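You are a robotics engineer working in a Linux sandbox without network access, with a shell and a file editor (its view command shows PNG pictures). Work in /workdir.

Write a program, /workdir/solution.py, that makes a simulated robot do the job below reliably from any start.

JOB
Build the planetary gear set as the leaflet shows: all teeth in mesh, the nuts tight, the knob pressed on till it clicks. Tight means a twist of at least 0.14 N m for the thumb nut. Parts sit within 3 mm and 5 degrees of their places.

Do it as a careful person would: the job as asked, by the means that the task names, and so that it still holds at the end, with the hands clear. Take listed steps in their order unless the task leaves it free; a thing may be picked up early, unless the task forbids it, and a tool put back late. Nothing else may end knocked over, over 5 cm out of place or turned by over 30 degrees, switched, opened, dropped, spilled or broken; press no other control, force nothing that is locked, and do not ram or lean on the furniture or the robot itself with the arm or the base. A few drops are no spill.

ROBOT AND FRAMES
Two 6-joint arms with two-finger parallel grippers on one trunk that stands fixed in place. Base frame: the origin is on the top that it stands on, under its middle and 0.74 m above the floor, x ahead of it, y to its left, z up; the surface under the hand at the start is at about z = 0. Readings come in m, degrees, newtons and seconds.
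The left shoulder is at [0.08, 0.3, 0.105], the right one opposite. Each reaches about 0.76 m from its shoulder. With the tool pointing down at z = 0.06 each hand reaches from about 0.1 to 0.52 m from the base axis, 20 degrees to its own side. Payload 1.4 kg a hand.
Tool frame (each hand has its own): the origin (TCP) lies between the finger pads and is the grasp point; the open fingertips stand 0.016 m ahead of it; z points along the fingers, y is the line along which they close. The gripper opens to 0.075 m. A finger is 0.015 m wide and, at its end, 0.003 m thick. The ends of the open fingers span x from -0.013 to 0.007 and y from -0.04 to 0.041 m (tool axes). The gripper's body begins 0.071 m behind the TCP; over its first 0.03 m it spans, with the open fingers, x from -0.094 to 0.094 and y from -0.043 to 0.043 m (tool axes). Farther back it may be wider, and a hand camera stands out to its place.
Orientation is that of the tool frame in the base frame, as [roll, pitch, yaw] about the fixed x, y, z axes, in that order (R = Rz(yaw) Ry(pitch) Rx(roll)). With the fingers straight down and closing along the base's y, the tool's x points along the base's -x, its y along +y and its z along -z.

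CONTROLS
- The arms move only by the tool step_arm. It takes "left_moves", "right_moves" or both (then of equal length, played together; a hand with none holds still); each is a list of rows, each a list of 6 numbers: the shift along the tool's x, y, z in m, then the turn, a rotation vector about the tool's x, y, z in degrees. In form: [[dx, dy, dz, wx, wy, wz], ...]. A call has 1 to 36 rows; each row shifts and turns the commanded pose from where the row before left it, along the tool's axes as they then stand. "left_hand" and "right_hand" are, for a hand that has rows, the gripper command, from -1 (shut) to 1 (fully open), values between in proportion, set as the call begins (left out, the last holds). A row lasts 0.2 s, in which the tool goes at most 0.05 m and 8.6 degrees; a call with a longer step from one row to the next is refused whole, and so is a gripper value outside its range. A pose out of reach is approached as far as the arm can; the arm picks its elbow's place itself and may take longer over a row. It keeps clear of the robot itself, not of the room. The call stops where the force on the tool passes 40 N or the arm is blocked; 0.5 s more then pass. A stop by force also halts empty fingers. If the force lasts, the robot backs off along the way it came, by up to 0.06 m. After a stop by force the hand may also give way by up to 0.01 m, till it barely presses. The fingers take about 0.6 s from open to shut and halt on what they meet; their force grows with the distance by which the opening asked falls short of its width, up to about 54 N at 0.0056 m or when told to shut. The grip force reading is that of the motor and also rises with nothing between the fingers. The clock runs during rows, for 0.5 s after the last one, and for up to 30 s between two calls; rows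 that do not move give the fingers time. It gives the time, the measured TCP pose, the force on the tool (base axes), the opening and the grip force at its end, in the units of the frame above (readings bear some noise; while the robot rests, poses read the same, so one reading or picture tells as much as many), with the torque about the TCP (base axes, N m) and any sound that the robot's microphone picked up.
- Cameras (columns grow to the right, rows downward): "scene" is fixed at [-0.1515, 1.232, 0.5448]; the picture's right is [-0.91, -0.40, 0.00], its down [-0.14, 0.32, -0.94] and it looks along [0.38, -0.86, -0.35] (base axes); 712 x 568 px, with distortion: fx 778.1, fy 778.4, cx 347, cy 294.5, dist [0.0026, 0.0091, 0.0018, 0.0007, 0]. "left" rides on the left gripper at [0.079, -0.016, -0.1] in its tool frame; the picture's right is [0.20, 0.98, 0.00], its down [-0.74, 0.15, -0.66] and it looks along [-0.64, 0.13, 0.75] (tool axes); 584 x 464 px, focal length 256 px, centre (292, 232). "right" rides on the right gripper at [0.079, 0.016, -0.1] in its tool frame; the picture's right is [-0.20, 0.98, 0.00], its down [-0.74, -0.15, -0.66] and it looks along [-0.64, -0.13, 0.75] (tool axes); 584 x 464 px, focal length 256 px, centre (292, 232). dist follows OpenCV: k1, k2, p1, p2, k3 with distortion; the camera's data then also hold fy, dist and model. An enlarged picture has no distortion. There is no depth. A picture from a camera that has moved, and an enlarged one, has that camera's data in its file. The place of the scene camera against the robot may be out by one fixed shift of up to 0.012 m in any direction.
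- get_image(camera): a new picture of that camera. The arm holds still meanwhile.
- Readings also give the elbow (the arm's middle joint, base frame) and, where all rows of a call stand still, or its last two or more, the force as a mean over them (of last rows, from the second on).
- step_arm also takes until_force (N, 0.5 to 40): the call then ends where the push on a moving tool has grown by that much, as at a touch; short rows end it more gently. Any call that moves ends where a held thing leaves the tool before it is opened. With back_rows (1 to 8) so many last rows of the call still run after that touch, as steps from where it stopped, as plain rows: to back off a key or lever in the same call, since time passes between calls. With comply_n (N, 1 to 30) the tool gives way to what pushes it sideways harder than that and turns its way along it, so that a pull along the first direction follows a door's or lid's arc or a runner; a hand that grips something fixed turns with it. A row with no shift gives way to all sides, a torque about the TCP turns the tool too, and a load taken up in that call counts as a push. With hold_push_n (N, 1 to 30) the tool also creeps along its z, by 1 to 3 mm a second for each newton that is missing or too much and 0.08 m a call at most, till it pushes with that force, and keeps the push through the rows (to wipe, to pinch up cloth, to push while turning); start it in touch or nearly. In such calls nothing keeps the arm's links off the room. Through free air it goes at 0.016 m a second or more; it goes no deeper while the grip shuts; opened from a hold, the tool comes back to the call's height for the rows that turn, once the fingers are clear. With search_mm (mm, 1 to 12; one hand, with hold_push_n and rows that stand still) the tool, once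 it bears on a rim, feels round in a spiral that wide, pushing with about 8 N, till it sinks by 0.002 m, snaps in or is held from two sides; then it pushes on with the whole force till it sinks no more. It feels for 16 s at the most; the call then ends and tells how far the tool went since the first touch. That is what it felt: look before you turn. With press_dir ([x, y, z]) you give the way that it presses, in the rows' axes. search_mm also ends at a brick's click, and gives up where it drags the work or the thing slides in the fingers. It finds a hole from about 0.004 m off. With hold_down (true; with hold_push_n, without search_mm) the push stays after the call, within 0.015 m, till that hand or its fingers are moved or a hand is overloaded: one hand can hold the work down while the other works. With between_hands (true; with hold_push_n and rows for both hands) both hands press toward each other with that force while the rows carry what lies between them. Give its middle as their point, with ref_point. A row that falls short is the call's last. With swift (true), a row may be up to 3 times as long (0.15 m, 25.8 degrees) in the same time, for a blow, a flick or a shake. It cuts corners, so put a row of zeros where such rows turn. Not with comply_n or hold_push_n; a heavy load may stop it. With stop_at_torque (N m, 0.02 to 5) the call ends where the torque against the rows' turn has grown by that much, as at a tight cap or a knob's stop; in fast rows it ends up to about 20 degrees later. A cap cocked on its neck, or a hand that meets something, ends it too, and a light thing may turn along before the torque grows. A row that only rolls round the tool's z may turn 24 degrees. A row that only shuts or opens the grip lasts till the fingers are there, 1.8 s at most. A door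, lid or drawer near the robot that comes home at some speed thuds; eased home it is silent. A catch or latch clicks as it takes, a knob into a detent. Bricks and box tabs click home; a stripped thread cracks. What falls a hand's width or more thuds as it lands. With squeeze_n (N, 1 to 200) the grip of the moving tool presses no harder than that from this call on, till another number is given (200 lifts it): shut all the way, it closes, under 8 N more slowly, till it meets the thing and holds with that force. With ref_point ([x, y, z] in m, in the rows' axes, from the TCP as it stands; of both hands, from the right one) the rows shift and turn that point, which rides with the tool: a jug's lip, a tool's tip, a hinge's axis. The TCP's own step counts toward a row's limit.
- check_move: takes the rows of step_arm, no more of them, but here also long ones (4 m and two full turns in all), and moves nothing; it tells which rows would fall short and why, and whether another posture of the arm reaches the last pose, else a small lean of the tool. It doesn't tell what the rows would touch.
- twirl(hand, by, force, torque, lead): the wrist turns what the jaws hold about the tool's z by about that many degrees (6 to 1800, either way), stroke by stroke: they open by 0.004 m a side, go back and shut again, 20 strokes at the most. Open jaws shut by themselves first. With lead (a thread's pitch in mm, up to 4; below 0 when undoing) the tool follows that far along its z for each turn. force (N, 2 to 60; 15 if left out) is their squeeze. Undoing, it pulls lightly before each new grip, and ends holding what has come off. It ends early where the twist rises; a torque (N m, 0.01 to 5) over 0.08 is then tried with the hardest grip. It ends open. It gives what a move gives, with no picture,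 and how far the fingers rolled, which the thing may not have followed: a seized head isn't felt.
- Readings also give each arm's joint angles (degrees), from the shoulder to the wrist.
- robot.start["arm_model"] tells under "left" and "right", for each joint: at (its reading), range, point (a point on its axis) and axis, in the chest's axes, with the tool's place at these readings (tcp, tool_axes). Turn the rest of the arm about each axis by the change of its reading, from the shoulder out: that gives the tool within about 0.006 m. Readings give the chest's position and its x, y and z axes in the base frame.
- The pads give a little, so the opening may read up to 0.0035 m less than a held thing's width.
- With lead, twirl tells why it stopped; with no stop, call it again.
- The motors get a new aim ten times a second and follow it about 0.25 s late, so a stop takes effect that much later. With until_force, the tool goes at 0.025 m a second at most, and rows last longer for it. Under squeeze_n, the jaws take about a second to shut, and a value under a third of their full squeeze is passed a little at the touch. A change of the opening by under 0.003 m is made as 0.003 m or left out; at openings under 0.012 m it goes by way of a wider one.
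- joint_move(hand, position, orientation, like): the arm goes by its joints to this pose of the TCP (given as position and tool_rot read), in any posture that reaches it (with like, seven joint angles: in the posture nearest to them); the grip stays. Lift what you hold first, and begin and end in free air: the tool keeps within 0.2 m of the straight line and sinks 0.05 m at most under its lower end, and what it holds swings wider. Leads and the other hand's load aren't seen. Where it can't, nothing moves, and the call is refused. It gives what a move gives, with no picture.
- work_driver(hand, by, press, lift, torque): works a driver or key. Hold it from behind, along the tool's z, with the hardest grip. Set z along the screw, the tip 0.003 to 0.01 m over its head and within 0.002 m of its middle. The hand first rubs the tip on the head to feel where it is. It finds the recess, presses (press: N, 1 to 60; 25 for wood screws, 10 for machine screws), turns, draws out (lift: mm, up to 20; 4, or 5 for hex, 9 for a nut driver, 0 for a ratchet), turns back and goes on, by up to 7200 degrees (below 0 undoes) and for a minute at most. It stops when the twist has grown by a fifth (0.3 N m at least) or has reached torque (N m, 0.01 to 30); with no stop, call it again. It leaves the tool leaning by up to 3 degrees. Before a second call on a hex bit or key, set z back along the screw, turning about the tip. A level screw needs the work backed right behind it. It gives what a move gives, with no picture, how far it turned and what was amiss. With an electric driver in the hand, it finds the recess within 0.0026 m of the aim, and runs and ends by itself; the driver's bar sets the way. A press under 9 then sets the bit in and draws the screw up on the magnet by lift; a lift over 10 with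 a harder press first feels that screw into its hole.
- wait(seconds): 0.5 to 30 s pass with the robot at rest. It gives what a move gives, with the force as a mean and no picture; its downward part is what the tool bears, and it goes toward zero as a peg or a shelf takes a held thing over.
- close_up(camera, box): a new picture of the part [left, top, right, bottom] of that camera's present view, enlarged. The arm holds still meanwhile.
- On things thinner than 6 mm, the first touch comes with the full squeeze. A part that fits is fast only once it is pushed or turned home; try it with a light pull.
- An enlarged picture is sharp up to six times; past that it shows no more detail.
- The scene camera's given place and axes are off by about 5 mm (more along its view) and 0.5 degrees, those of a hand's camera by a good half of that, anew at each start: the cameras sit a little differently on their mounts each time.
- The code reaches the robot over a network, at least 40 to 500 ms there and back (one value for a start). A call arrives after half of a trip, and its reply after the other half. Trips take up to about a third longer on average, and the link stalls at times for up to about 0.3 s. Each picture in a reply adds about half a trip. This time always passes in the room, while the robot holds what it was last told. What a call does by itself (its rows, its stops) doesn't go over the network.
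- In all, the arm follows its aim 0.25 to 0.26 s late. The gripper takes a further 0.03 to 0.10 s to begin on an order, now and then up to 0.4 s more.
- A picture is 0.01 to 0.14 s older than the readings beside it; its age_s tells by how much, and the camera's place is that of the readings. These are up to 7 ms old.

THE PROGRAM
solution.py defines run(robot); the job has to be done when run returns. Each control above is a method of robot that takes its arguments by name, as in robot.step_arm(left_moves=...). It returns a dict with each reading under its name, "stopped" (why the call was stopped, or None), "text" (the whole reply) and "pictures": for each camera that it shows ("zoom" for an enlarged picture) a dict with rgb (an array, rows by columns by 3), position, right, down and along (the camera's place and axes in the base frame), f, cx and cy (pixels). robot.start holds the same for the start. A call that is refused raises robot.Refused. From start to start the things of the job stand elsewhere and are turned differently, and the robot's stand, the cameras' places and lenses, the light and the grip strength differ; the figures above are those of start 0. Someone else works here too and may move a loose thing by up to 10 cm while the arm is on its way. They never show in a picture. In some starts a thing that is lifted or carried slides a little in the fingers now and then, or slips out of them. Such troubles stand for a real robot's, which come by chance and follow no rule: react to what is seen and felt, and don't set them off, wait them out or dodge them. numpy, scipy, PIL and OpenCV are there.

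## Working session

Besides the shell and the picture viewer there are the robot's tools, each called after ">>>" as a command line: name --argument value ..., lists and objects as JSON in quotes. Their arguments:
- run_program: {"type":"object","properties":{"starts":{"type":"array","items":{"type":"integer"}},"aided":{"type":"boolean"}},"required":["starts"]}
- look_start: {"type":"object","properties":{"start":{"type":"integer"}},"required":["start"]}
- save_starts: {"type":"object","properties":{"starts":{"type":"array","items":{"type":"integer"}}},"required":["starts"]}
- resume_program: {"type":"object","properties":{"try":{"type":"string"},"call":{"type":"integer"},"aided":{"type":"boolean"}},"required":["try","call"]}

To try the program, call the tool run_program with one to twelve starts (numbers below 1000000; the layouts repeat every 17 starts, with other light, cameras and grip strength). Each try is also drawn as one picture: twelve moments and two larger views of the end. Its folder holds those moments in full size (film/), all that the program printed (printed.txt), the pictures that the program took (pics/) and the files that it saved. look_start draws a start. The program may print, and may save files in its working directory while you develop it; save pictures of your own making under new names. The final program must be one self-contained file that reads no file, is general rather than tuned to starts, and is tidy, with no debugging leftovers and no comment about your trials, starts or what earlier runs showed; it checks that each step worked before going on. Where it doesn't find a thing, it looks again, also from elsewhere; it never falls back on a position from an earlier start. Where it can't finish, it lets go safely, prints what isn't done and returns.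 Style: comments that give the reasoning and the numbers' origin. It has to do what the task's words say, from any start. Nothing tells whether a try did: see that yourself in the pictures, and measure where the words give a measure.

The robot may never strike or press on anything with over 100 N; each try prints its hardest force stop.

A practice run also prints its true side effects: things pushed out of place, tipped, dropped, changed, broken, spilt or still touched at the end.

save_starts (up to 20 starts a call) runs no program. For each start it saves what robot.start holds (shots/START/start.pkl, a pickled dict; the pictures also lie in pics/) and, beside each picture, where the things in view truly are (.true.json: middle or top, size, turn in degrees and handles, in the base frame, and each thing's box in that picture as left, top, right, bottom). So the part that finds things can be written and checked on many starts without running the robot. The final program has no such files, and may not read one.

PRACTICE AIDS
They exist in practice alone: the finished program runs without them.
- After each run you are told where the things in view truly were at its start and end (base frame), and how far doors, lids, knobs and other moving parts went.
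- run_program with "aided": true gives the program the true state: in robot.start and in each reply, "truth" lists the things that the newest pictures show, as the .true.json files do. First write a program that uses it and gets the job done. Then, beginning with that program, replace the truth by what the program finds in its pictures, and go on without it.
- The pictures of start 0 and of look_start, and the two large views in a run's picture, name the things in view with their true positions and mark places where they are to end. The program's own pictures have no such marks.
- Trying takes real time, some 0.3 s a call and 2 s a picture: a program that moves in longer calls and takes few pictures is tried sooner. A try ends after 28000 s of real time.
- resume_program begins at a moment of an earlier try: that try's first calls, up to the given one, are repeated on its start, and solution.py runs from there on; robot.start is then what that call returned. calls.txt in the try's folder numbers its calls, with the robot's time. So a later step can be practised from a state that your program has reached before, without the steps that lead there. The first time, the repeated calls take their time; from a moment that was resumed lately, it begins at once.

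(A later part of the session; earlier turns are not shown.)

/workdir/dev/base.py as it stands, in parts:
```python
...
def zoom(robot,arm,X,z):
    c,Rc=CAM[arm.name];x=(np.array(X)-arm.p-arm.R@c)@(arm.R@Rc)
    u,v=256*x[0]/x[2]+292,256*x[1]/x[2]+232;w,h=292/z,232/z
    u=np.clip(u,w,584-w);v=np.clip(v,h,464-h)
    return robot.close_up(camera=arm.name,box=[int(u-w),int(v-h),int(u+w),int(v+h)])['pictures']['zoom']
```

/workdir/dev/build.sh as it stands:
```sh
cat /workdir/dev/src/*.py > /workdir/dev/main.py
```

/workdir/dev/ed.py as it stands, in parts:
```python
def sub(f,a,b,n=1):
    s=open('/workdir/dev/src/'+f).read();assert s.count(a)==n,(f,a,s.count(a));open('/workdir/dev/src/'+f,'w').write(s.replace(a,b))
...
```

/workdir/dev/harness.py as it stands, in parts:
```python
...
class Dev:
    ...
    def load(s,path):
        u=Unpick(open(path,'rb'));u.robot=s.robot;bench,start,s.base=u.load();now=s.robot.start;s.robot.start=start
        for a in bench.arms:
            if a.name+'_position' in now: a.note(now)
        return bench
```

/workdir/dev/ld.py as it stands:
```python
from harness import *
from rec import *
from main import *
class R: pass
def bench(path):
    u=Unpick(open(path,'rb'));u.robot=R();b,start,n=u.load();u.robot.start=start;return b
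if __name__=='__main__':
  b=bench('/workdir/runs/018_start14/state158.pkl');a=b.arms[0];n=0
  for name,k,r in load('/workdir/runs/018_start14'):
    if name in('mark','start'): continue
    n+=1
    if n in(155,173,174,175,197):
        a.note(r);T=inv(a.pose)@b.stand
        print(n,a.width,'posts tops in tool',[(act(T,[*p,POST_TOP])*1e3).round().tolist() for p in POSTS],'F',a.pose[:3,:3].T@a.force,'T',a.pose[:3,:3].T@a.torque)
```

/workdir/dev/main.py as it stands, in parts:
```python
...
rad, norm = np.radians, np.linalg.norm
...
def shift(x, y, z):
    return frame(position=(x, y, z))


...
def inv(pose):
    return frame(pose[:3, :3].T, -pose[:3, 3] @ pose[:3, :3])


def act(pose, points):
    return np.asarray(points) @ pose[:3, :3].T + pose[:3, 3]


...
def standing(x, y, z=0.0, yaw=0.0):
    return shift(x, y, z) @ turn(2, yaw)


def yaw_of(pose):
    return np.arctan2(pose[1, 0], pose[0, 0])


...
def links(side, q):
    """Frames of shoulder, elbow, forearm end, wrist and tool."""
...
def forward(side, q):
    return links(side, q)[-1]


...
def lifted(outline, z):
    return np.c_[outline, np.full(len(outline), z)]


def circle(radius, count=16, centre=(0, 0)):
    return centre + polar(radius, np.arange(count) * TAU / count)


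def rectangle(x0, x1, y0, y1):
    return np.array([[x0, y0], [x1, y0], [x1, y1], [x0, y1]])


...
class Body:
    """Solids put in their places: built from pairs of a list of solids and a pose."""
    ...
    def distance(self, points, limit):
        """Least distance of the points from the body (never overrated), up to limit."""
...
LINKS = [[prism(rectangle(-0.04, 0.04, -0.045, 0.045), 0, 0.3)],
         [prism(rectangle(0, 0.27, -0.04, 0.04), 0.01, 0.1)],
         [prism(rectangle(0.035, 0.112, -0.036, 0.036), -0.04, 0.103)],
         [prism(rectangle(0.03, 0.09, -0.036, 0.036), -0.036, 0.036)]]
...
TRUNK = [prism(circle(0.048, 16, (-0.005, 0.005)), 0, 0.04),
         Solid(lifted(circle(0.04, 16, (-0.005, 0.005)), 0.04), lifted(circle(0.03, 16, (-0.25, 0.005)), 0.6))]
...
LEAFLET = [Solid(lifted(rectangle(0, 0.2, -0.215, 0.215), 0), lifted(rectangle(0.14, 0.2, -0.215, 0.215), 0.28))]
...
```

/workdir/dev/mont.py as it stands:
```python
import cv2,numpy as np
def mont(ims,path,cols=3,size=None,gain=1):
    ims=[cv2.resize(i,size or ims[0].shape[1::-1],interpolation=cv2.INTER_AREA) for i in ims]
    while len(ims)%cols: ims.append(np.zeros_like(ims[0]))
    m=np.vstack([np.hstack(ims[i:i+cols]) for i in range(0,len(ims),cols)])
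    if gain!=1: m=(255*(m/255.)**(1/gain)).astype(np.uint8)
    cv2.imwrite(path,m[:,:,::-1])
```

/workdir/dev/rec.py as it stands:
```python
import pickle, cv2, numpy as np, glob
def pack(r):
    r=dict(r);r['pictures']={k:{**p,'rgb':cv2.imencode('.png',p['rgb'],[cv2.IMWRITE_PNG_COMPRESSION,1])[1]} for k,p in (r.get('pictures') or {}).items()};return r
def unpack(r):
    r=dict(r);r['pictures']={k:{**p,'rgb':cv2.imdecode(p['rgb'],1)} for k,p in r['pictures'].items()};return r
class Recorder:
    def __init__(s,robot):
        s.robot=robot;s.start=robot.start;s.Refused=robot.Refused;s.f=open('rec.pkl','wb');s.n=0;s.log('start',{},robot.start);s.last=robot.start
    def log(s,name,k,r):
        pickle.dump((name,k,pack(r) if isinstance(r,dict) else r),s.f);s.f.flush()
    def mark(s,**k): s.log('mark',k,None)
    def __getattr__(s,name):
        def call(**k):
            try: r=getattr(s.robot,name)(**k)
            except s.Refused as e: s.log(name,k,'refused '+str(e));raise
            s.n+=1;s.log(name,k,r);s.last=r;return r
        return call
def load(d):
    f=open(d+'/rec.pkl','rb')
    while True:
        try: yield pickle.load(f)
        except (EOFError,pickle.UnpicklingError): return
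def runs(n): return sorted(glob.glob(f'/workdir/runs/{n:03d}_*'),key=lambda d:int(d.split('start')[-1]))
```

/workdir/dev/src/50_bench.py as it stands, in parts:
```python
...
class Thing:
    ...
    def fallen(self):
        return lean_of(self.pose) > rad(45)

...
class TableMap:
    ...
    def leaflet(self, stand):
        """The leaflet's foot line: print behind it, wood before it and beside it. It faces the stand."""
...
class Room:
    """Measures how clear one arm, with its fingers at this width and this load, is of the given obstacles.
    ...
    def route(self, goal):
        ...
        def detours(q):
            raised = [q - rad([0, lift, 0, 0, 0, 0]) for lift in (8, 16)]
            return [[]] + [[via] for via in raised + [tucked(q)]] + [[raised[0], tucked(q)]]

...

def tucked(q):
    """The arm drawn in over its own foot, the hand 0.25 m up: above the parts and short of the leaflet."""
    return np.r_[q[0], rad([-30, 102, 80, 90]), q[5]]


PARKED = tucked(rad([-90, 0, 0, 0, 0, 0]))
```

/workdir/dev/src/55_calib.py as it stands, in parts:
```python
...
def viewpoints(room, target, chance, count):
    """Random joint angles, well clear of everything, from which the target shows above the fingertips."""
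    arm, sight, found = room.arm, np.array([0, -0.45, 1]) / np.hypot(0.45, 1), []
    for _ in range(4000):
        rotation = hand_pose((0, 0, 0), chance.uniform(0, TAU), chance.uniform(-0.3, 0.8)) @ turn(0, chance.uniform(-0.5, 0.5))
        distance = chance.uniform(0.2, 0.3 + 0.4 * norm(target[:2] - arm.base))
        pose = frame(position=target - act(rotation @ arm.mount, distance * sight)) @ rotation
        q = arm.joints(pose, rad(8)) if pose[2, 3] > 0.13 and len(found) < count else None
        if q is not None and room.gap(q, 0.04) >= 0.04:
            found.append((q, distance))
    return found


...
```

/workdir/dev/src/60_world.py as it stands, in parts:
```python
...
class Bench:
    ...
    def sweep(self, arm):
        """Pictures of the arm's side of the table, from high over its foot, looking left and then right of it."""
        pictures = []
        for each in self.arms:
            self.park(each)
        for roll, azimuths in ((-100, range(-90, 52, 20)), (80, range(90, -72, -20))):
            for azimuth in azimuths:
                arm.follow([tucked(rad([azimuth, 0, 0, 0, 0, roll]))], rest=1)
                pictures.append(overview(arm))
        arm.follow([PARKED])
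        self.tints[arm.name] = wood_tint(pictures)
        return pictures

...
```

```bash
cd /workdir/dev; python3 - <<'E'
from ld import *
import glob
from mont import mont
d='/workdir/runs/031_start36'
ims=[];seen={}
for name,k,r in load(d):
    if name in('mark',) or isinstance(r,str): continue
    tr=r.get('truth') or [];tr=tr if isinstance(tr,list) else [x for v in tr.values() for x in (v if isinstance(v,list) else [v])]
    for t in tr:
        if isinstance(t,dict) and ('leaflet' in t.get('name','')): seen[t['name']]={a:b for a,b in t.items() if a not in('box',)}
for v in seen.values(): print(v)
fs=sorted(glob.glob(d+'/pics/*zoom.png'))[2:36]
ims=[cv2.imread(f)[:,:,::-1] for f in fs[:16]+fs[16:]]
pairs=[np.hstack(ims[i:i+2]) for i in range(0,len(ims)-1,2)]
mont(pairs[:4]+pairs[-5:],'a.png',3,size=(530,210))
E
```

```text
(no output)
```

View /workdir/dev/a.png

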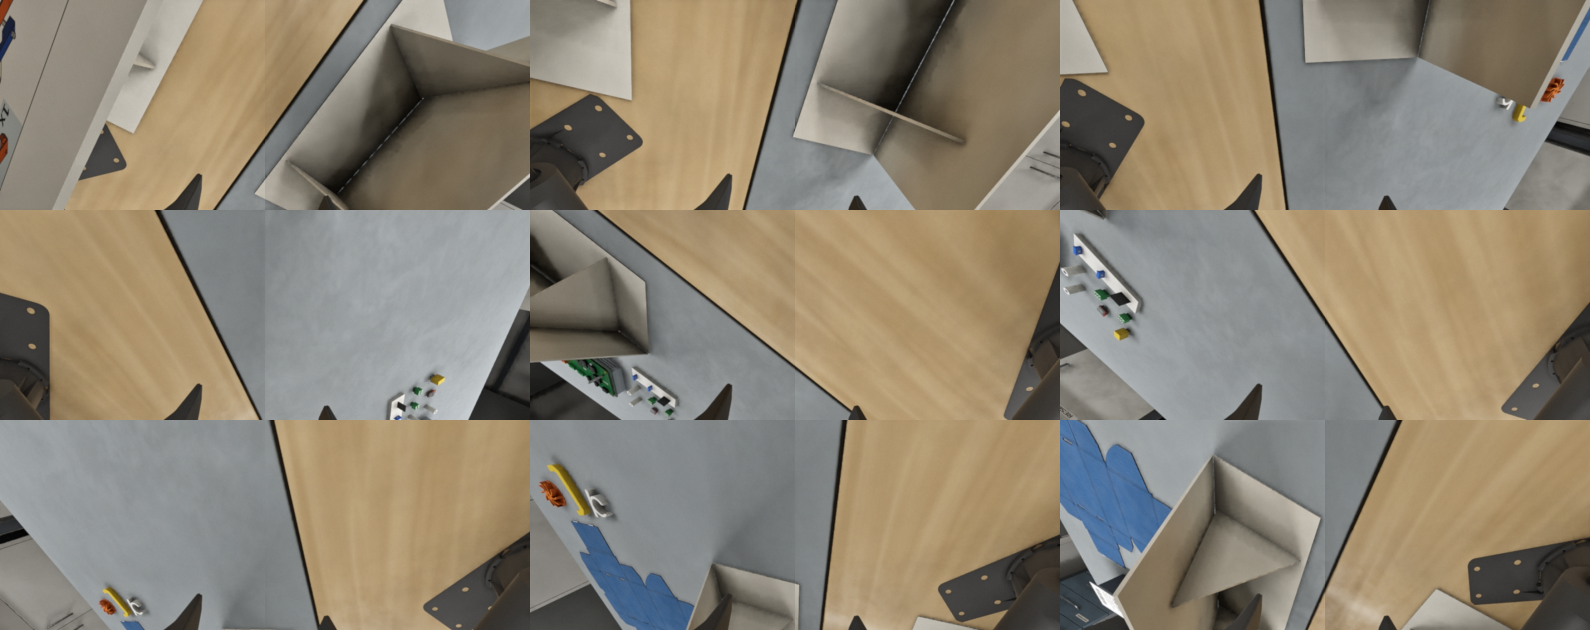

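View /workdir/runs/031_start36/film/11_339s.png

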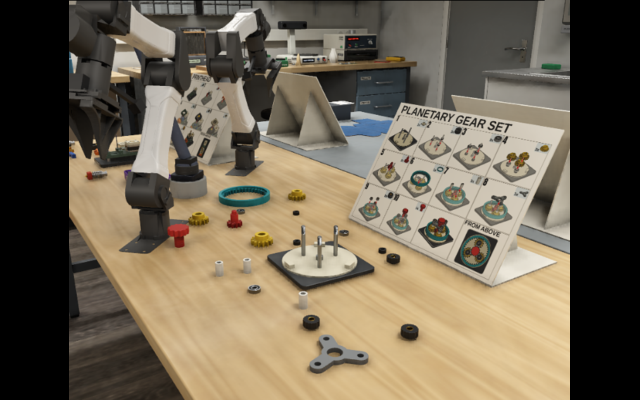

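```bash
cd /workdir/dev; cat mklay.py | head -40; cat fake.py | head -70; cat fk.sh; python3 - <<'E'
from ld import *
import pickle
L=pickle.load(open('layouts.pkl','rb'))
for s in range(17):
    e=L[s];lf=e['leaflet'];print(s,(lf[:2,3]*1e3).round(),round(np.degrees(yaw_of(lf))),(e['stand'][:2,3]*1e3).round())
E
```

```text
from sv import *
from lay import W,COL
TR=pickle.load(open('truth.pkl','rb'));cal=pickle.load(open('cal.pkl','rb'));out={};ims=[]
for s in range(17):
    arms,P=stitched(s);tint={n:wood_tint([p for p in P if p.arm.name==n]) for n in arms}
    for n,a in arms.items(): a.offset,a.skew=cal[s][n]
    M=TableMap();S=[]
    for p in P:
        B=Blobs(p,tint[p.arm.name]);M.add(B)
        S+=[(sh,pose,o**4*min(1,(0.45/norm(pose[:3,3]-p.camera[:3,3]))**4)) for sh,pose,o in B.things() if norm(pose[:2,3]-p.arm.base)<(0.85 if p.arm.offset.any() else .4)]
    T=gather(S);tr=[t for t in TR[s] if t['name']=='gear stand'][0];st=np.array(tr['centre'][:2]);L=M.leaflet(st)
    things=[(W[t['name']].name,standing(*t['centre'][:2],0,rad(t['yaw']))) for t in TR[s] if t['name'] in W and t is not tr]
    for sh in PARTS:
        n=3 if sh in(SHORT,BEARING,PLANET,LONG,NUT) else 1
        for t in T:
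            if t.shape is sh and sum(a==sh.name for a,_ in things)<n and min(norm(p[:2,3]-t.place) for a,p in things if a==sh.name or 1)>.03 and norm(t.place-st)<.62: things.append((sh.name,t.pose))
    out[s]=dict(stand=standing(*st,0,rad(tr['yaw'])),leaflet=L,things=things,table=M.layers)
    Bs=np.array([[.06,.3],[.06,-.3]]);bi=norm(Bs-st,axis=1).argmin()
    print(s,len(things),[(a[:4],norm(Bs-p[:2,3],axis=1)[[bi,1-bi]].round(2).tolist()) for a,p in things if a in('thumb nut','knob') and (norm(Bs[bi]-p[:2,3])>.5 or norm(Bs[bi]-p[:2,3])<.15)])
    w=M.layers[...,1]/(M.layers[...,0]+1e-3);im=cv2.resize((np.dstack([w*190,w*160,w*110])).astype(np.uint8)[::-1,::-1],None,fx=1.3,fy=1.3)[60:320];Pp=lambda p:(int((1-p[1])*260),int((1.1-p[0])*260)-60)
    im=np.ascontiguousarray(im)
    for b in Bs:
        cv2.circle(im,Pp(b),13,(40,40,40),-1)
        for r in(.46,.68): cv2.circle(im,Pp(b),int(r*260),(170,140,90),1)
    for a,p in things:
        sh=[x for x in PARTS if x.name==a][0];cv2.circle(im,Pp(p[:2,3]),max(3,int(sh.radius*260)),COL[sh],2 if sh is RING else -1)
    cv2.circle(im,Pp(st),20,(200,200,200),-1)
    if L is not None: cv2.polylines(im,[np.array([Pp(x) for x in act(L,lifted(rectangle(0,.2,-.215,.215),0))])],True,(255,255,255),1)
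    cv2.putText(im,str(s),(5,25),0,.8,(255,255,0),2);ims.append(im)
pickle.dump(out,open('layouts.pkl','wb'))
ims.append(ims[0]*0);cv2.imwrite('a.png',np.vstack([np.hstack(ims[i:i+3]) for i in range(0,18,3)])[:,:,::-1])
"""Kinematic dry run of the planner on the saved layouts (no vision, no contact)."""
import sys,pickle,time,types,traceback
import numpy as np
import main
from main import *
from rec import load,unpack
LAY=pickle.load(open('layouts.pkl','rb'))
START=unpack(next(load('/workdir/runs/019_start7'))[2])
class Robot:
    start=START;Refused=type('Refused',(Exception,),{})
def dry(s,verbose=False,jitter=0):
    L=LAY[s];b=Bench(Robot());stats=dict(calls=0,rows=0);events=[];rng=np.random.default_rng(jitter)
    def LOG(*w,**k):
        if str(w[0]).startswith('====') or w[0]=='TROUBLE': events.append(' '.join(np.array2string(x.round()) if isinstance(x,np.ndarray) else '%.2f'%x if isinstance(x,float) else str(x) for x in w))
    main.LOG=LOG
    def step(self,rows,opening=None,expected=None,**o):
        stats['calls']+=1;stats['rows']+=len(rows);p=forward(self.side,self.q)
        for r in rows:
            p=p@to_pose(np.r_[r[:3],rad(r[3:])]);q=inverse(self.side,p);assert q is not None
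        self.q=q;self.force=np.zeros(3);self.torque=np.zeros(3)
        if opening is not None:
            self.width=opening
            if opening==0:
                near=[t for t in b.loose+[Thing(t.shape,b.stand@t.pose) for t in b.built if t.shape is NUT] if norm(t.place-self.pose[:2,3])<t.shape.radius+.005 and abs(self.pose[2,3]-t.pose[2,3]-GRIPS[t.shape].height)<.024]
                if near and not state['rake']: self.width=GRIPS[near[0].shape].width-.002
        if expected=='torque':
            state['nut']+=1
            return state['nut']%4==0
        if expected=='force': self.heard='snap'
        return False
    state=dict(nut=0,rake=False)
    Arm.step=step
    def permits(self,path):
        stats['checks']=stats.get('checks',0)+1;room=Room(self,[],[(TRUNK,np.eye(4))],.038);return all(room.gap(q)>.008 and room.foot.distance(act(self.pose_at(q),room.bulk),1)>-.003 for q in path)
    Arm.permits=permits
    def sink(self,d): self.glide(shift(0,0,-min(d,.012 if d in(.03,) else d))@self.pose)
    Arm.sink=sink
    main.sight=lambda *a:None;main.inspect=lambda *a:None;main.twist=lambda *a:True
    def see(bench,arm,shape,pose,margin=0):
        if shape is NUT and state['nut']%4==3: pose=standing(*pose[:2,3],NUT_SEAT)
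        return types.SimpleNamespace(quality=1,pose=pose,count=1)
    main.see_on_stand=see
    Bench.view_stand=lambda self,arm:self.stand
    main.overview=lambda arm:None;main.wood_tint=lambda p:None
    def notice(self,pics):
        self.table.layers=L['table'].copy()
        for t in originals:
            if not any(norm(t-u.place)<.01 for u in self.loose):
                m=norm(self.table.points[...,:2]-t,axis=2)<.08
                self.table.layers[m,1]=self.table.layers[m,0]
        for t in self.loose: t.votes={t.shape:1}
    Bench.notice=notice
    def survey(self):
        self.stand,self.leaflet=L['stand'],L['leaflet'];self.table.layers=L['table'].copy()
        for n,p in L['things']:
            if jitter: p=shift(*rng.uniform(-.005,.005,2),0)@p@turn(2,rng.uniform(0,TAU))
            t=Thing([x for x in KIT if x.name==n][0],p);t.votes={t.shape:1};self.loose.append(t);originals.append(t.place.copy())
        self.arms.sort(key=lambda arm: norm(arm.base - self.stand[:2, 3]))
        for a in self.arms:
            a.q=PARKED.copy()
            if jitter: a.offset=rng.normal(0,rad(1.5),6)
    if not hasattr(Room,'route0'): Room.route0=Room.route
    def route(self,goal):
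        r=Room.route0(self,goal)
        if r is None: events.append('NO ROUTE %s -> %s gaps %.0f %.0f heights %.0f %.0f'%(np.degrees(self.arm.q).round(),np.degrees(goal).round(),self.gap(self.arm.q)*1e3,self.gap(goal)*1e3,self.height(self.arm.q)*1e3,self.height(goal)*1e3))
        return r
    Room.route=route
    originals=[];survey(b);t0=time.time();res='OK'
    import io,contextlib
    with contextlib.redirect_stdout(io.StringIO()):
sh build.sh; (python fake.py "range(9)" $1 > f1.txt 2>&1 & python fake.py "range(9,17)" $1 > f2.txt 2>&1; wait); cat f1.txt f2.txt | grep -v 'screw\|put down' | sed 's/==== //; s/  */ /g' | cut -c1-130 | awk '/^==/{printf "\n%s ::",$0;next}{printf "%s;",$0}' | cut -c1-420
0 [521. 122.] 0 [320.  87.]
1 [ 582. -176.] 42 [ 463. -307.]
2 [ 653. -310.] 51 [ 446. -383.]
3 [ 525. -313.] 1 [ 336. -434.]
4 [466. -23.] 42 [ 324. -179.]
5 [ 552. -114.] 42 [ 416. -268.]
6 [ 504. -131.] 40 [ 380. -300.]
7 [531. 141.] 0 [372. 195.]
8 [ 600. -154.] 49 [ 398. -385.]
9 [ 469. -180.] 47 [ 187. -414.]
10 [ 436. -109.] 46 [ 349. -331.]
11 [504. 190.] -4 [310. 164.]
12 [ 561. -118.] 38 [ 431. -287.]
13 [567. -91.] 44 [ 447. -326.]
14 [511.  75.] -6 [293.  74.]
15 [ 575. -148.] 42 [ 345. -247.]
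16 [528.  86.] -2 [301.  58.]
```

```bash
cd /workdir/dev; python3 - <<'E'
from ld import *
import pickle
L=pickle.load(open('layouts.pkl','rb'));ims=[]
for s in range(17):
    e=L[s];M=e['table'];w=M[...,1]/(M[...,0]+1e-3);seen=M[...,0]>1e-3
    im=np.dstack([w*190,w*160,w*110]);im[seen&(w<.5)]=(230,230,230);im=im.astype(np.uint8)[::-1,::-1]
    im=np.ascontiguousarray(im);Pp=lambda p:(int((1-p[1])*200),int((1.1-p[0])*200))
    for b in((.06,.3),(.06,-.3)):
        cv2.circle(im,Pp(b),9,(40,40,200),-1);cv2.circle(im,Pp(b),50,(255,0,0),1)
    cv2.polylines(im,[np.array([Pp(x) for x in act(e['leaflet'],lifted(rectangle(0,.2,-.215,.215),0))])],True,(0,200,0),1)
    im=np.ascontiguousarray(im[60:]);cv2.putText(im,str(s),(5,25),0,.8,(255,0,255),2);ims.append(im)
from mont import mont
mont(ims,'a.png',4)
E
```

```text
(no output)
```

View /workdir/dev/a.png

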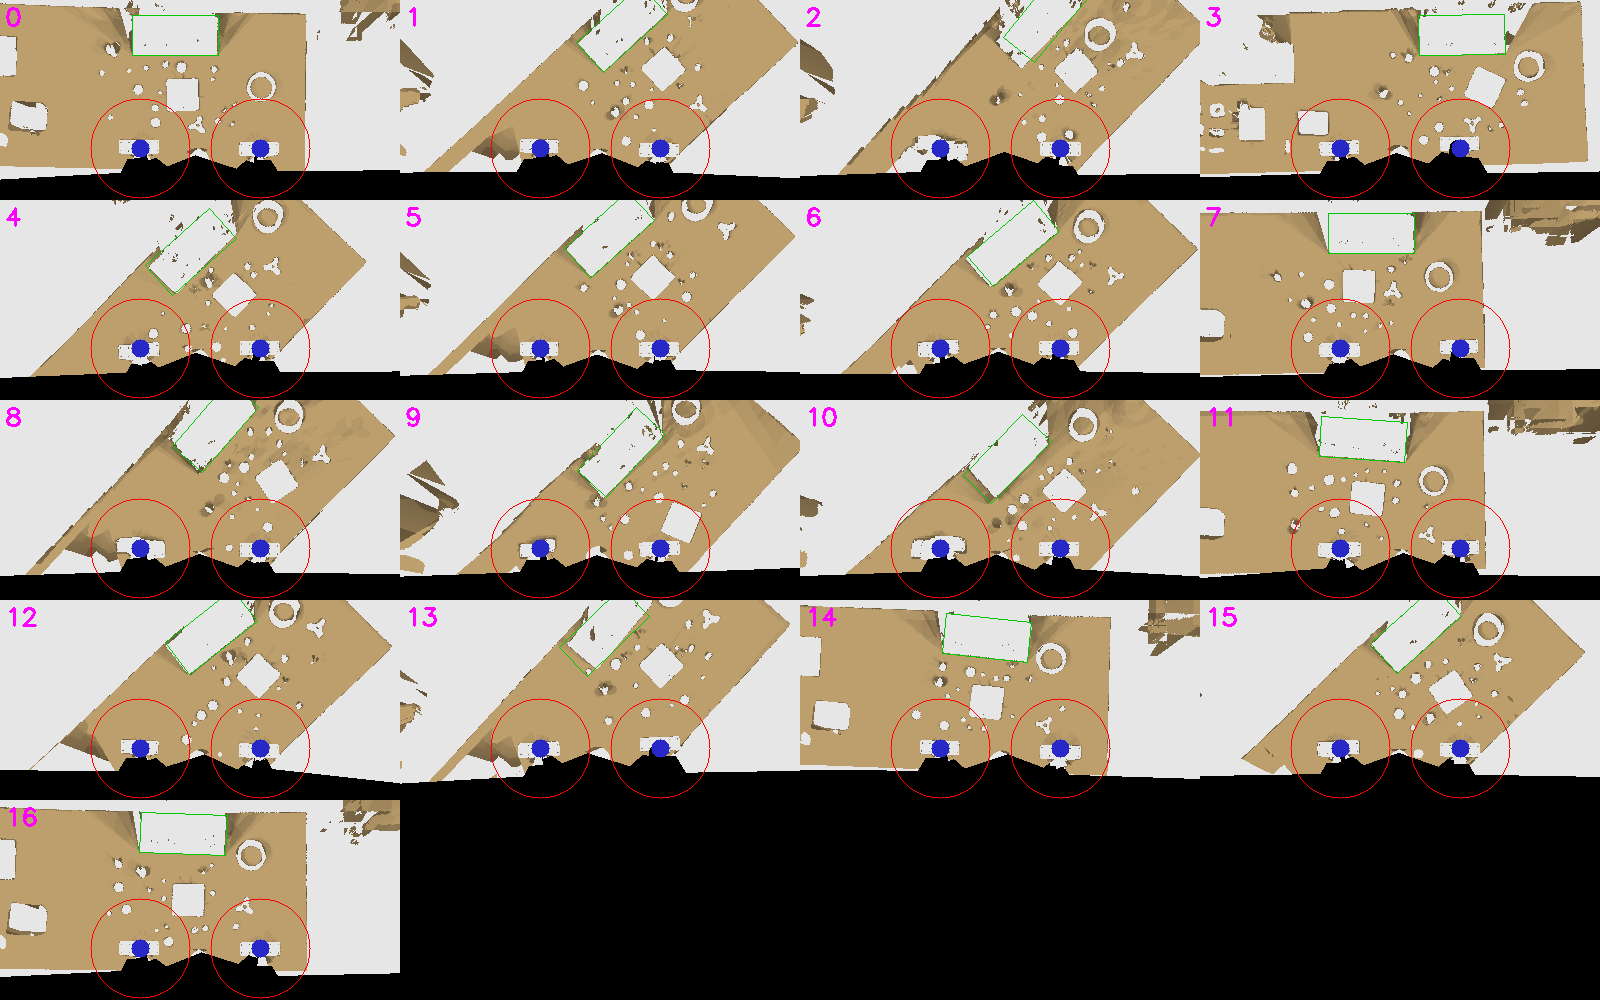

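```bash
cd /workdir/dev; cat ed.py; python3 - <<'E'
from ed import *
sub('src/50_bench.py','''def tucked(q):
    """The arm drawn in over its own foot, the hand 0.25 m up: above the parts and short of the leaflet."""
    return np.r_[q[0], rad([-30, 102, 80, 90]), q[5]]


PARKED = tucked(rad([-90, 0, 0, 0, 0, 0]))''','''def tucked(q):
    """The arm drawn in over its own foot, the hand 0.25 m up: above the parts and short of the leaflet."""
    return np.r_[q[0], LEAN_BACK, rad([92, 80, 90]), q[5]]


# No camera sees what stands behind the arms, so they neither lean far back nor swing far out.
LEAN_BACK, OUTWARD = rad(-20), -60
PARKED = tucked(rad([OUTWARD, 0, 0, 0, 0, 0]))''')
sub('src/50_bench.py','''raised = [q - rad([0, lift, 0, 0, 0, 0]) for lift in (8, 16)]''','''raised = [np.r_[q[0], max(q[1] - rad(lift), LEAN_BACK), q[2:]] for lift in (8, 16)]''')
sub('src/55_calib.py','''if q is not None and room.gap(q, 0.04) >= 0.04:''','''if q is not None and q[1] > LEAN_BACK and room.gap(q, 0.04) >= 0.04:''')
sub('src/60_world.py','''((-100, range(-90, 52, 20)), (80, range(90, -72, -20)))''','''((-100, range(OUTWARD, 61, 20)), (80, range(90, OUTWARD, -20)))''')
E
sh build.sh; python3 - <<'E'
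from ld import *
import pickle
L=pickle.load(open('layouts.pkl','rb'))
b=bench('/workdir/runs/031_start36/state144.pkl')
arms={a.name:a for a in b.arms}
for a in b.arms: a.offset=np.zeros(6);a.skew=np.eye(4)
foreign=standing(-0.167-0.068,0.512-0.073,0,rad(47))
old=lambda q: np.r_[q[0], rad([-30, 102, 80, 90]), q[5]]
def gap(arm,obs,q):
    room=Room(arm,obs,[(TRUNK[2:3],shift(5,5,0))],.075)
    up=act(links(arm.side,q)[0],LINKS[0][0].points)
    return min(room.gap(q,.1),Body(*obs).distance(up,.1),Room.UPPER.distance(act(inv(links(arm.side,q)[0]),Body(*obs).points),.1))
for name,tk,lo in(('old',old,-90),('new',tucked,-60)):
    print(name,'foreign',[round(1e3*min(gap(arms['left'],[(LEAFLET,foreign)],tk(rad([az,0,0,0,0,r]))) for r in(-100,0,80))) for az in range(lo,91,10)])
    print(name,'own',[round(1e3*min(gap(a,[(LEAFLET,L[s]['leaflet'])],tk(rad([az,0,0,0,0,r]))) for a in b.arms for r in(-100,0,80) for az in range(lo,91,10))) for s in range(17)])
    print(forward(1,tk(np.zeros(6)))[:3,3])
    a=arms['left'];o=arms['right']
    rob=[(TRUNK, np.eye(4))] + list(zip(LINKS, links(o.side, tk(rad([lo,0,0,0,0,0])))))
    print('robot',[round(1e3*min(gap(a,rob[:2]+rob[2:],tk(rad([az,0,0,0,0,r]))) for r in(-100,0,80))) for az in range(lo,91,10)])
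E
```

```text
def sub(f,a,b,n=1):
    s=open('/workdir/dev/src/'+f).read();assert s.count(a)==n,(f,a,s.count(a));open('/workdir/dev/src/'+f,'w').write(s.replace(a,b))
def cut(f,a,b,new):
    s=open('/workdir/dev/src/'+f).read();i=s.index(a);j=s.index(b,i+1) if b else len(s);open('/workdir/dev/src/'+f,'w').write(s[:i]+new+s[j:])
old foreign [-24, -10, 7, 21, 30, 43, 35, 28, 18, 12, 9, 1, -8, -14, -16, -21, -21, -20, -15]
old own [100, 100, 100, 100, 76, 100, 100, 100, 100, 100, 68, 100, 100, 100, 100, 100, 100]
[0.236 0.3   0.234]
robot [57, 58, 57, 60, 58, 57, 58, 58, 57, 59, 57, 58, 58, 57, 59, 60, 56, 58, 57]
new foreign [21, 30, 43, 35, 28, 18, 12, 9, 1, -8, -14, -16, -21, -21, -20, -15]
new own [100, 100, 100, 100, 76, 100, 100, 100, 100, 100, 68, 100, 100, 100, 100, 100, 100]
[0.236 0.3   0.234]
robot [60, 58, 57, 58, 58, 57, 59, 57, 58, 58, 57, 59, 60, 56, 58, 57]Traceback (most recent call last):
  File "<stdin>", line 2, in <module>
  File "/workdir/dev/ed.py", line 2, in sub
    s=open('/workdir/dev/src/'+f).read();assert s.count(a)==n,(f,a,s.count(a));open('/workdir/dev/src/'+f,'w').write(s.replace(a,b))
      ~~~~^^^^^^^^^^^^^^^^^^^^^^^
FileNotFoundError: [Errno 2] No such file or directory: '/workdir/dev/src/src/50_bench.py'
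```

```bash
cd /workdir/dev; python3 - <<'E'
from ed import *
sub('50_bench.py','''def tucked(q):
    """The arm drawn in over its own foot, the hand 0.25 m up: above the parts and short of the leaflet."""
    return np.r_[q[0], rad([-30, 102, 80, 90]), q[5]]


PARKED = tucked(rad([-90, 0, 0, 0, 0, 0]))''','''def tucked(q):
    """The arm drawn in over its own foot, the hand 0.25 m up: above the parts and short of the leaflet."""
    return np.r_[q[0], LEAN_BACK, rad([92, 80, 90]), q[5]]


# No camera sees what stands behind the arms, so they neither lean far back nor swing far out.
LEAN_BACK, OUTWARD = rad(-18), -60
PARKED = tucked(rad([OUTWARD, 0, 0, 0, 0, 0]))''')
sub('50_bench.py','''raised = [q - rad([0, lift, 0, 0, 0, 0]) for lift in (8, 16)]''','''raised = [np.r_[q[0], max(q[1] - rad(lift), LEAN_BACK), q[2:]] for lift in (8, 16)]''')
sub('55_calib.py','''if q is not None and room.gap(q, 0.04) >= 0.04:''','''if q is not None and q[1] > LEAN_BACK and room.gap(q, 0.04) >= 0.04:''')
sub('60_world.py','''((-100, range(-90, 52, 20)), (80, range(90, -72, -20)))''','''((-100, range(OUTWARD, 61, 20)), (80, range(90, OUTWARD, -20)))''')
E
sh build.sh; cat > clr.py <<'E'
from ld import *
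import pickle
L=pickle.load(open('layouts.pkl','rb'))
b=bench('/workdir/runs/031_start36/state144.pkl')
arms={a.name:a for a in b.arms}
for a in b.arms: a.offset=np.zeros(6);a.skew=np.eye(4)
foreign=standing(-0.167-0.068,0.512-0.073,0,rad(47))
def gap(arm,obs,q):
    room=Room(arm,obs,[(TRUNK[2:3],shift(5,5,0))],.075)
    up=act(links(arm.side,q)[0],LINKS[0][0].points)
    return min(room.gap(q,.1),Body(*obs).distance(up,.1),Room.UPPER.distance(act(inv(links(arm.side,q)[0]),Body(*obs).points),.1))
for q2,q3,q4 in((-18,92,80),(-15,87,84),(-15,87,80),(-12,84,84),(-15,92,84)):
    tk=lambda q: np.r_[q[0], rad([q2,q3,q4, 90]), q[5]];lo=-60
    print((q2,q3,q4),forward(1,tk(np.zeros(6)))[:3,3].round(3),'cam',[(forward(1,tk(rad([0,0,0,0,0,r])))@arms['left'].given_mount)[:3,3].round(2) for r in(-100,80)])
    print(' foreign',[round(1e3*min(gap(arms['left'],[(LEAFLET,foreign)],tk(rad([az,0,0,0,0,r]))) for r in(-100,0,80))) for az in range(lo,91,10)])
    print(' own',[round(1e3*min(gap(a,[(LEAFLET,L[s]['leaflet'])],tk(rad([az,0,0,0,0,r]))) for a in b.arms for r in(-100,0,80) for az in range(lo,91,10))) for s in range(17)])
E
python3 clr.py
```

```text
(-18, 92, 80) [0.283 0.3   0.246] cam [array([0.28, 0.42, 0.36]), array([0.27, 0.18, 0.35])]
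 foreign [33, 45, 44, 35, 30, 27, 20, 16, 15, 12, 11, 18, 21, 18, 16, 11]
 own [100, 100, 100, 100, 38, 100, 95, 100, 100, 73, 33, 100, 100, 100, 100, 100, 100]
(-15, 87, 84) [0.284 0.3   0.255] cam [array([0.29, 0.42, 0.37]), array([0.28, 0.18, 0.36])]
 foreign [32, 45, 44, 36, 30, 28, 25, 20, 18, 16, 21, 26, 30, 27, 23, 17]
 own [100, 100, 100, 100, 39, 100, 95, 100, 100, 72, 35, 100, 100, 100, 100, 100, 100]
(-15, 87, 80) [0.3  0.3  0.26] cam [array([0.3 , 0.42, 0.37]), array([0.29, 0.18, 0.37])]
 foreign [32, 45, 44, 36, 30, 28, 25, 20, 18, 16, 21, 26, 30, 27, 23, 17]
 own [100, 100, 100, 100, 33, 100, 85, 100, 100, 70, 27, 100, 100, 100, 100, 100, 100]
(-12, 84, 84) [0.297 0.3   0.259] cam [array([0.3 , 0.42, 0.37]), array([0.29, 0.18, 0.37])]
 foreign [32, 45, 45, 38, 30, 28, 27, 27, 25, 25, 31, 36, 36, 32, 29, 25]
 own [100, 100, 100, 100, 30, 100, 87, 100, 100, 69, 30, 100, 100, 100, 100, 100, 100]
(-15, 92, 84) [0.274 0.3   0.232] cam [array([0.29, 0.42, 0.34]), array([0.28, 0.18, 0.34])]
 foreign [32, 45, 44, 36, 30, 28, 25, 20, 18, 16, 21, 26, 30, 27, 23, 17]
 own [100, 100, 100, 100, 41, 100, 100, 100, 100, 83, 35, 100, 100, 100, 100, 100, 100]
```

```bash
cd /workdir/dev; python3 - <<'E'
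from ed import *
sub('50_bench.py','rad([92, 80, 90])','rad([90, 85, 90])')
sub('50_bench.py','rad(-18), -60','rad(-15), -60')
E
sh build.sh; cat topple.py; cat sv.py | head -40; python3 - <<'E'
import pickle,cv2,numpy as np
from mont import mont
ims=[]
for s in(54,58,61):
    try: F=pickle.load(open(f'/workdir/runs/031_start{s}/fallen.pkl','rb'))
    except Exception as e: print(s,e);continue
    for f in F:
        print(s,f['name'],np.round(f['place'],3),f['wide'],f['rgb'].shape);ims.append(f['rgb'])
mont(ims,'a.png',4,size=(390,310))
E
```

```text
"""Dev scenario: lay parts on their sides, and photograph them."""
from drive import *
def shots(b,D,a,place,name,out):
    for yaw in (0,70):
        try:
            be=bearing_of(place-a.base)+rad(yaw)
            b.reach(a,hand_pose((*place,.085),be),.04)
            p=photograph(a,surroundings(KNOB,standing(*place),.03));D.LOG('fallen',name,picture=p)
            out.append(dict(name=name,place=place,rgb=p.rgb,f=p.f,centre=p.centre,q=p.q,width=p.width,arm=a.name,wide=False))
        except Trouble as e: print(name,e)
    for k in range(2):
        p=b.look_at(a,place);out.append(dict(name=name,place=place,rgb=p.rgb,f=p.f,centre=p.centre,q=p.q,width=p.width,arm=a.name,wide=True))
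def topple(shapes):
  def first(b,D):
    a=b.builder;out=[];done=[]
    for sh in shapes:
      try:
        things=[t for t in b.spare(sh) if t not in done]
        tilt,lean=next((t,l) for t,l in ((rad(-25),rad(-85)),(rad(45),rad(85)),(rad(-15),rad(-75))) if some(grasps(b,a,things,t,GRIPS[sh].holds(t),())))
        _,(_,th,hold,pose)=next(grasps(b,a,things,tilt,GRIPS[sh].holds(tilt),()))
        pick(b,a,th,hold,pose)
        places=a.base+grid(.4,.02);r=norm(places-a.base,axis=1)
        ok=(b.table.shares(places[:,None]+circle(.05,12))[...,0].min(1)>.6)&(r>.22)&(r<.42)
        for o in [t for t in b.around() if t.weight>1]+[Thing(STAND,b.stand)]: ok&=norm(places-o.place,axis=1)>o.shape.radius+.055
        cands=list(places[ok][b.chance.permutation(ok.sum())][:20])+[th.place]
        spot=next(p for pl in cands for up in (.004,.012,.02) for p in some(table_stations(b,a,th,hold,[standing(*pl,up,y)@sh.lying(lean) for y in HEADINGS],.004)))
        b.reach(a,raised(spot@hold,LOOK));a.glide(spot@hold);a.settle(spot@hold,.003,.002);a.load=None;a.grip(.06);a.glide(raised(a.pose,LOOK))
        place=act(spot,(0,0,sh.waist))[:2]
        t=Thing(sh,standing(*place));t.add(sh,t.pose,10);b.loose.append(t);done.append(t)
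        shots(b,D,a,place,sh.name,out)
      except (Trouble,StopIteration) as e:
        print('topple',sh.name,repr(e));recover(b,None)
    pickle.dump(out,open('fallen.pkl','wb'));b.park(a);D.save(b)
  return first
from rec import *
from main import *
from mont import mont
class Fake:
    def __init__(s,start): s.start=start
def survey_data(s):
    d=[x for x in runs(12)+runs(13) if x.endswith('start%d'%s)][0];out=[];tiles=[]
    for n,k,r in load(d):
        if n=='start': start=unpack(r)
        if n=='mark': m=k;tiles=[]
        if n=='close_up':
            tiles.append(unpack(r)['pictures']['zoom'])
            if len(tiles)==2: out.append((m['arm'],m['q'],tiles))
    return start,out
def pictures(s):
    st,D=survey_data(s);arms={n:Arm(Fake(st),n) for n in('left','right')};P=[]
    for a,q,t in D:
        for x in t: P.append(Picture(arms[a],x))
    return arms,P
def stitched(s):
    st,D=survey_data(s);arms={n:Arm(Fake(st),n) for n in('left','right')}
    return arms,[Picture(arms[a],{**t[0],'rgb':np.hstack([x['rgb'] for x in t])}) for a,q,t in D]
def draw(fit,scale=1,im=None):
    p=fit.picture;im=cv2.resize(p.rgb,None,fx=scale,fy=scale,interpolation=cv2.INTER_CUBIC) if im is None else im
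    if fit.count:
      for u,w in zip(p.pixels(act(fit.seen,fit.points)),fit.support):
        cv2.circle(im,tuple(np.round(((u+.5)*scale-.5)*16).astype(int).tolist()),16,(0,255,0) if w>0.5 else (255,0,255),-1,cv2.LINE_AA,4)
    return im
np.set_printoptions(precision=3,suppress=True,linewidth=170)
54 knob [ 0.1  -0.54] False (464, 584, 3)
54 knob [ 0.1  -0.54] False (464, 584, 3)
54 knob [ 0.1  -0.54] True (464, 1168, 3)
54 knob [ 0.1  -0.54] True (464, 1168, 3)
54 sun gear [0.14 0.02] False (464, 584, 3)
54 sun gear [0.14 0.02] False (464, 584, 3)
54 sun gear [0.14 0.02] True (464, 1168, 3)
54 sun gear [0.14 0.02] True (464, 1168, 3)
54 planet gear [0.2  0.06] False (464, 584, 3)
54 planet gear [0.2  0.06] False (464, 584, 3)
54 planet gear [0.2  0.06] True (464, 1168, 3)
54 planet gear [0.2  0.06] True (464, 1168, 3)
54 planet gear [0.1  0.08] True (464, 1168, 3)
54 planet gear [0.1  0.08] True (464, 1168, 3)
58 knob [0.1  0.06] False (464, 584, 3)
58 knob [0.1  0.06] False (464, 584, 3)
58 knob [0.1  0.06] True (464, 1168, 3)
58 knob [0.1  0.06] True (464, 1168, 3)
58 sun gear [0.1 0.6] False (464, 584, 3)
58 sun gear [0.1 0.6] False (464, 584, 3)
58 sun gear [0.1 0.6] True (464, 1168, 3)
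58 sun gear [0.1 0.6] True (464, 1168, 3)
58 planet gear [0.28 0.64] False (464, 584, 3)
58 planet gear [0.28 0.64] False (464, 584, 3)
58 planet gear [0.28 0.64] True (464, 1168, 3)
58 planet gear [0.28 0.64] True (464, 1168, 3)
58 planet gear [0.06 0.68] False (464, 584, 3)
58 planet gear [0.06 0.68] False (464, 584, 3)
58 planet gear [0.06 0.68] True (464, 1168, 3)
58 planet gear [0.06 0.68] True (464, 1168, 3)
61 knob [0.12 0.04] False (464, 584, 3)
61 knob [0.12 0.04] True (464, 1168, 3)
61 knob [0.12 0.04] True (464, 1168, 3)
61 sun gear [ 0.36 -0.5 ] False (464, 584, 3)
61 sun gear [ 0.36 -0.5 ] False (464, 584, 3)
61 sun gear [ 0.36 -0.5 ] True (464, 1168, 3)
61 sun gear [ 0.36 -0.5 ] True (464, 1168, 3)
61 planet gear [ 0.24 -0.66] False (464, 584, 3)
61 planet gear [ 0.24 -0.66] False (464, 584, 3)
61 planet gear [ 0.24 -0.66] True (464, 1168, 3)
61 planet gear [ 0.24 -0.66] True (464, 1168, 3)
61 planet gear [ 0.38 -0.14] False (464, 584, 3)
61 planet gear [ 0.38 -0.14] False (464, 584, 3)
61 planet gear [ 0.38 -0.14] True (464, 1168, 3)
61 planet gear [ 0.38 -0.14] True (464, 1168, 3)
```

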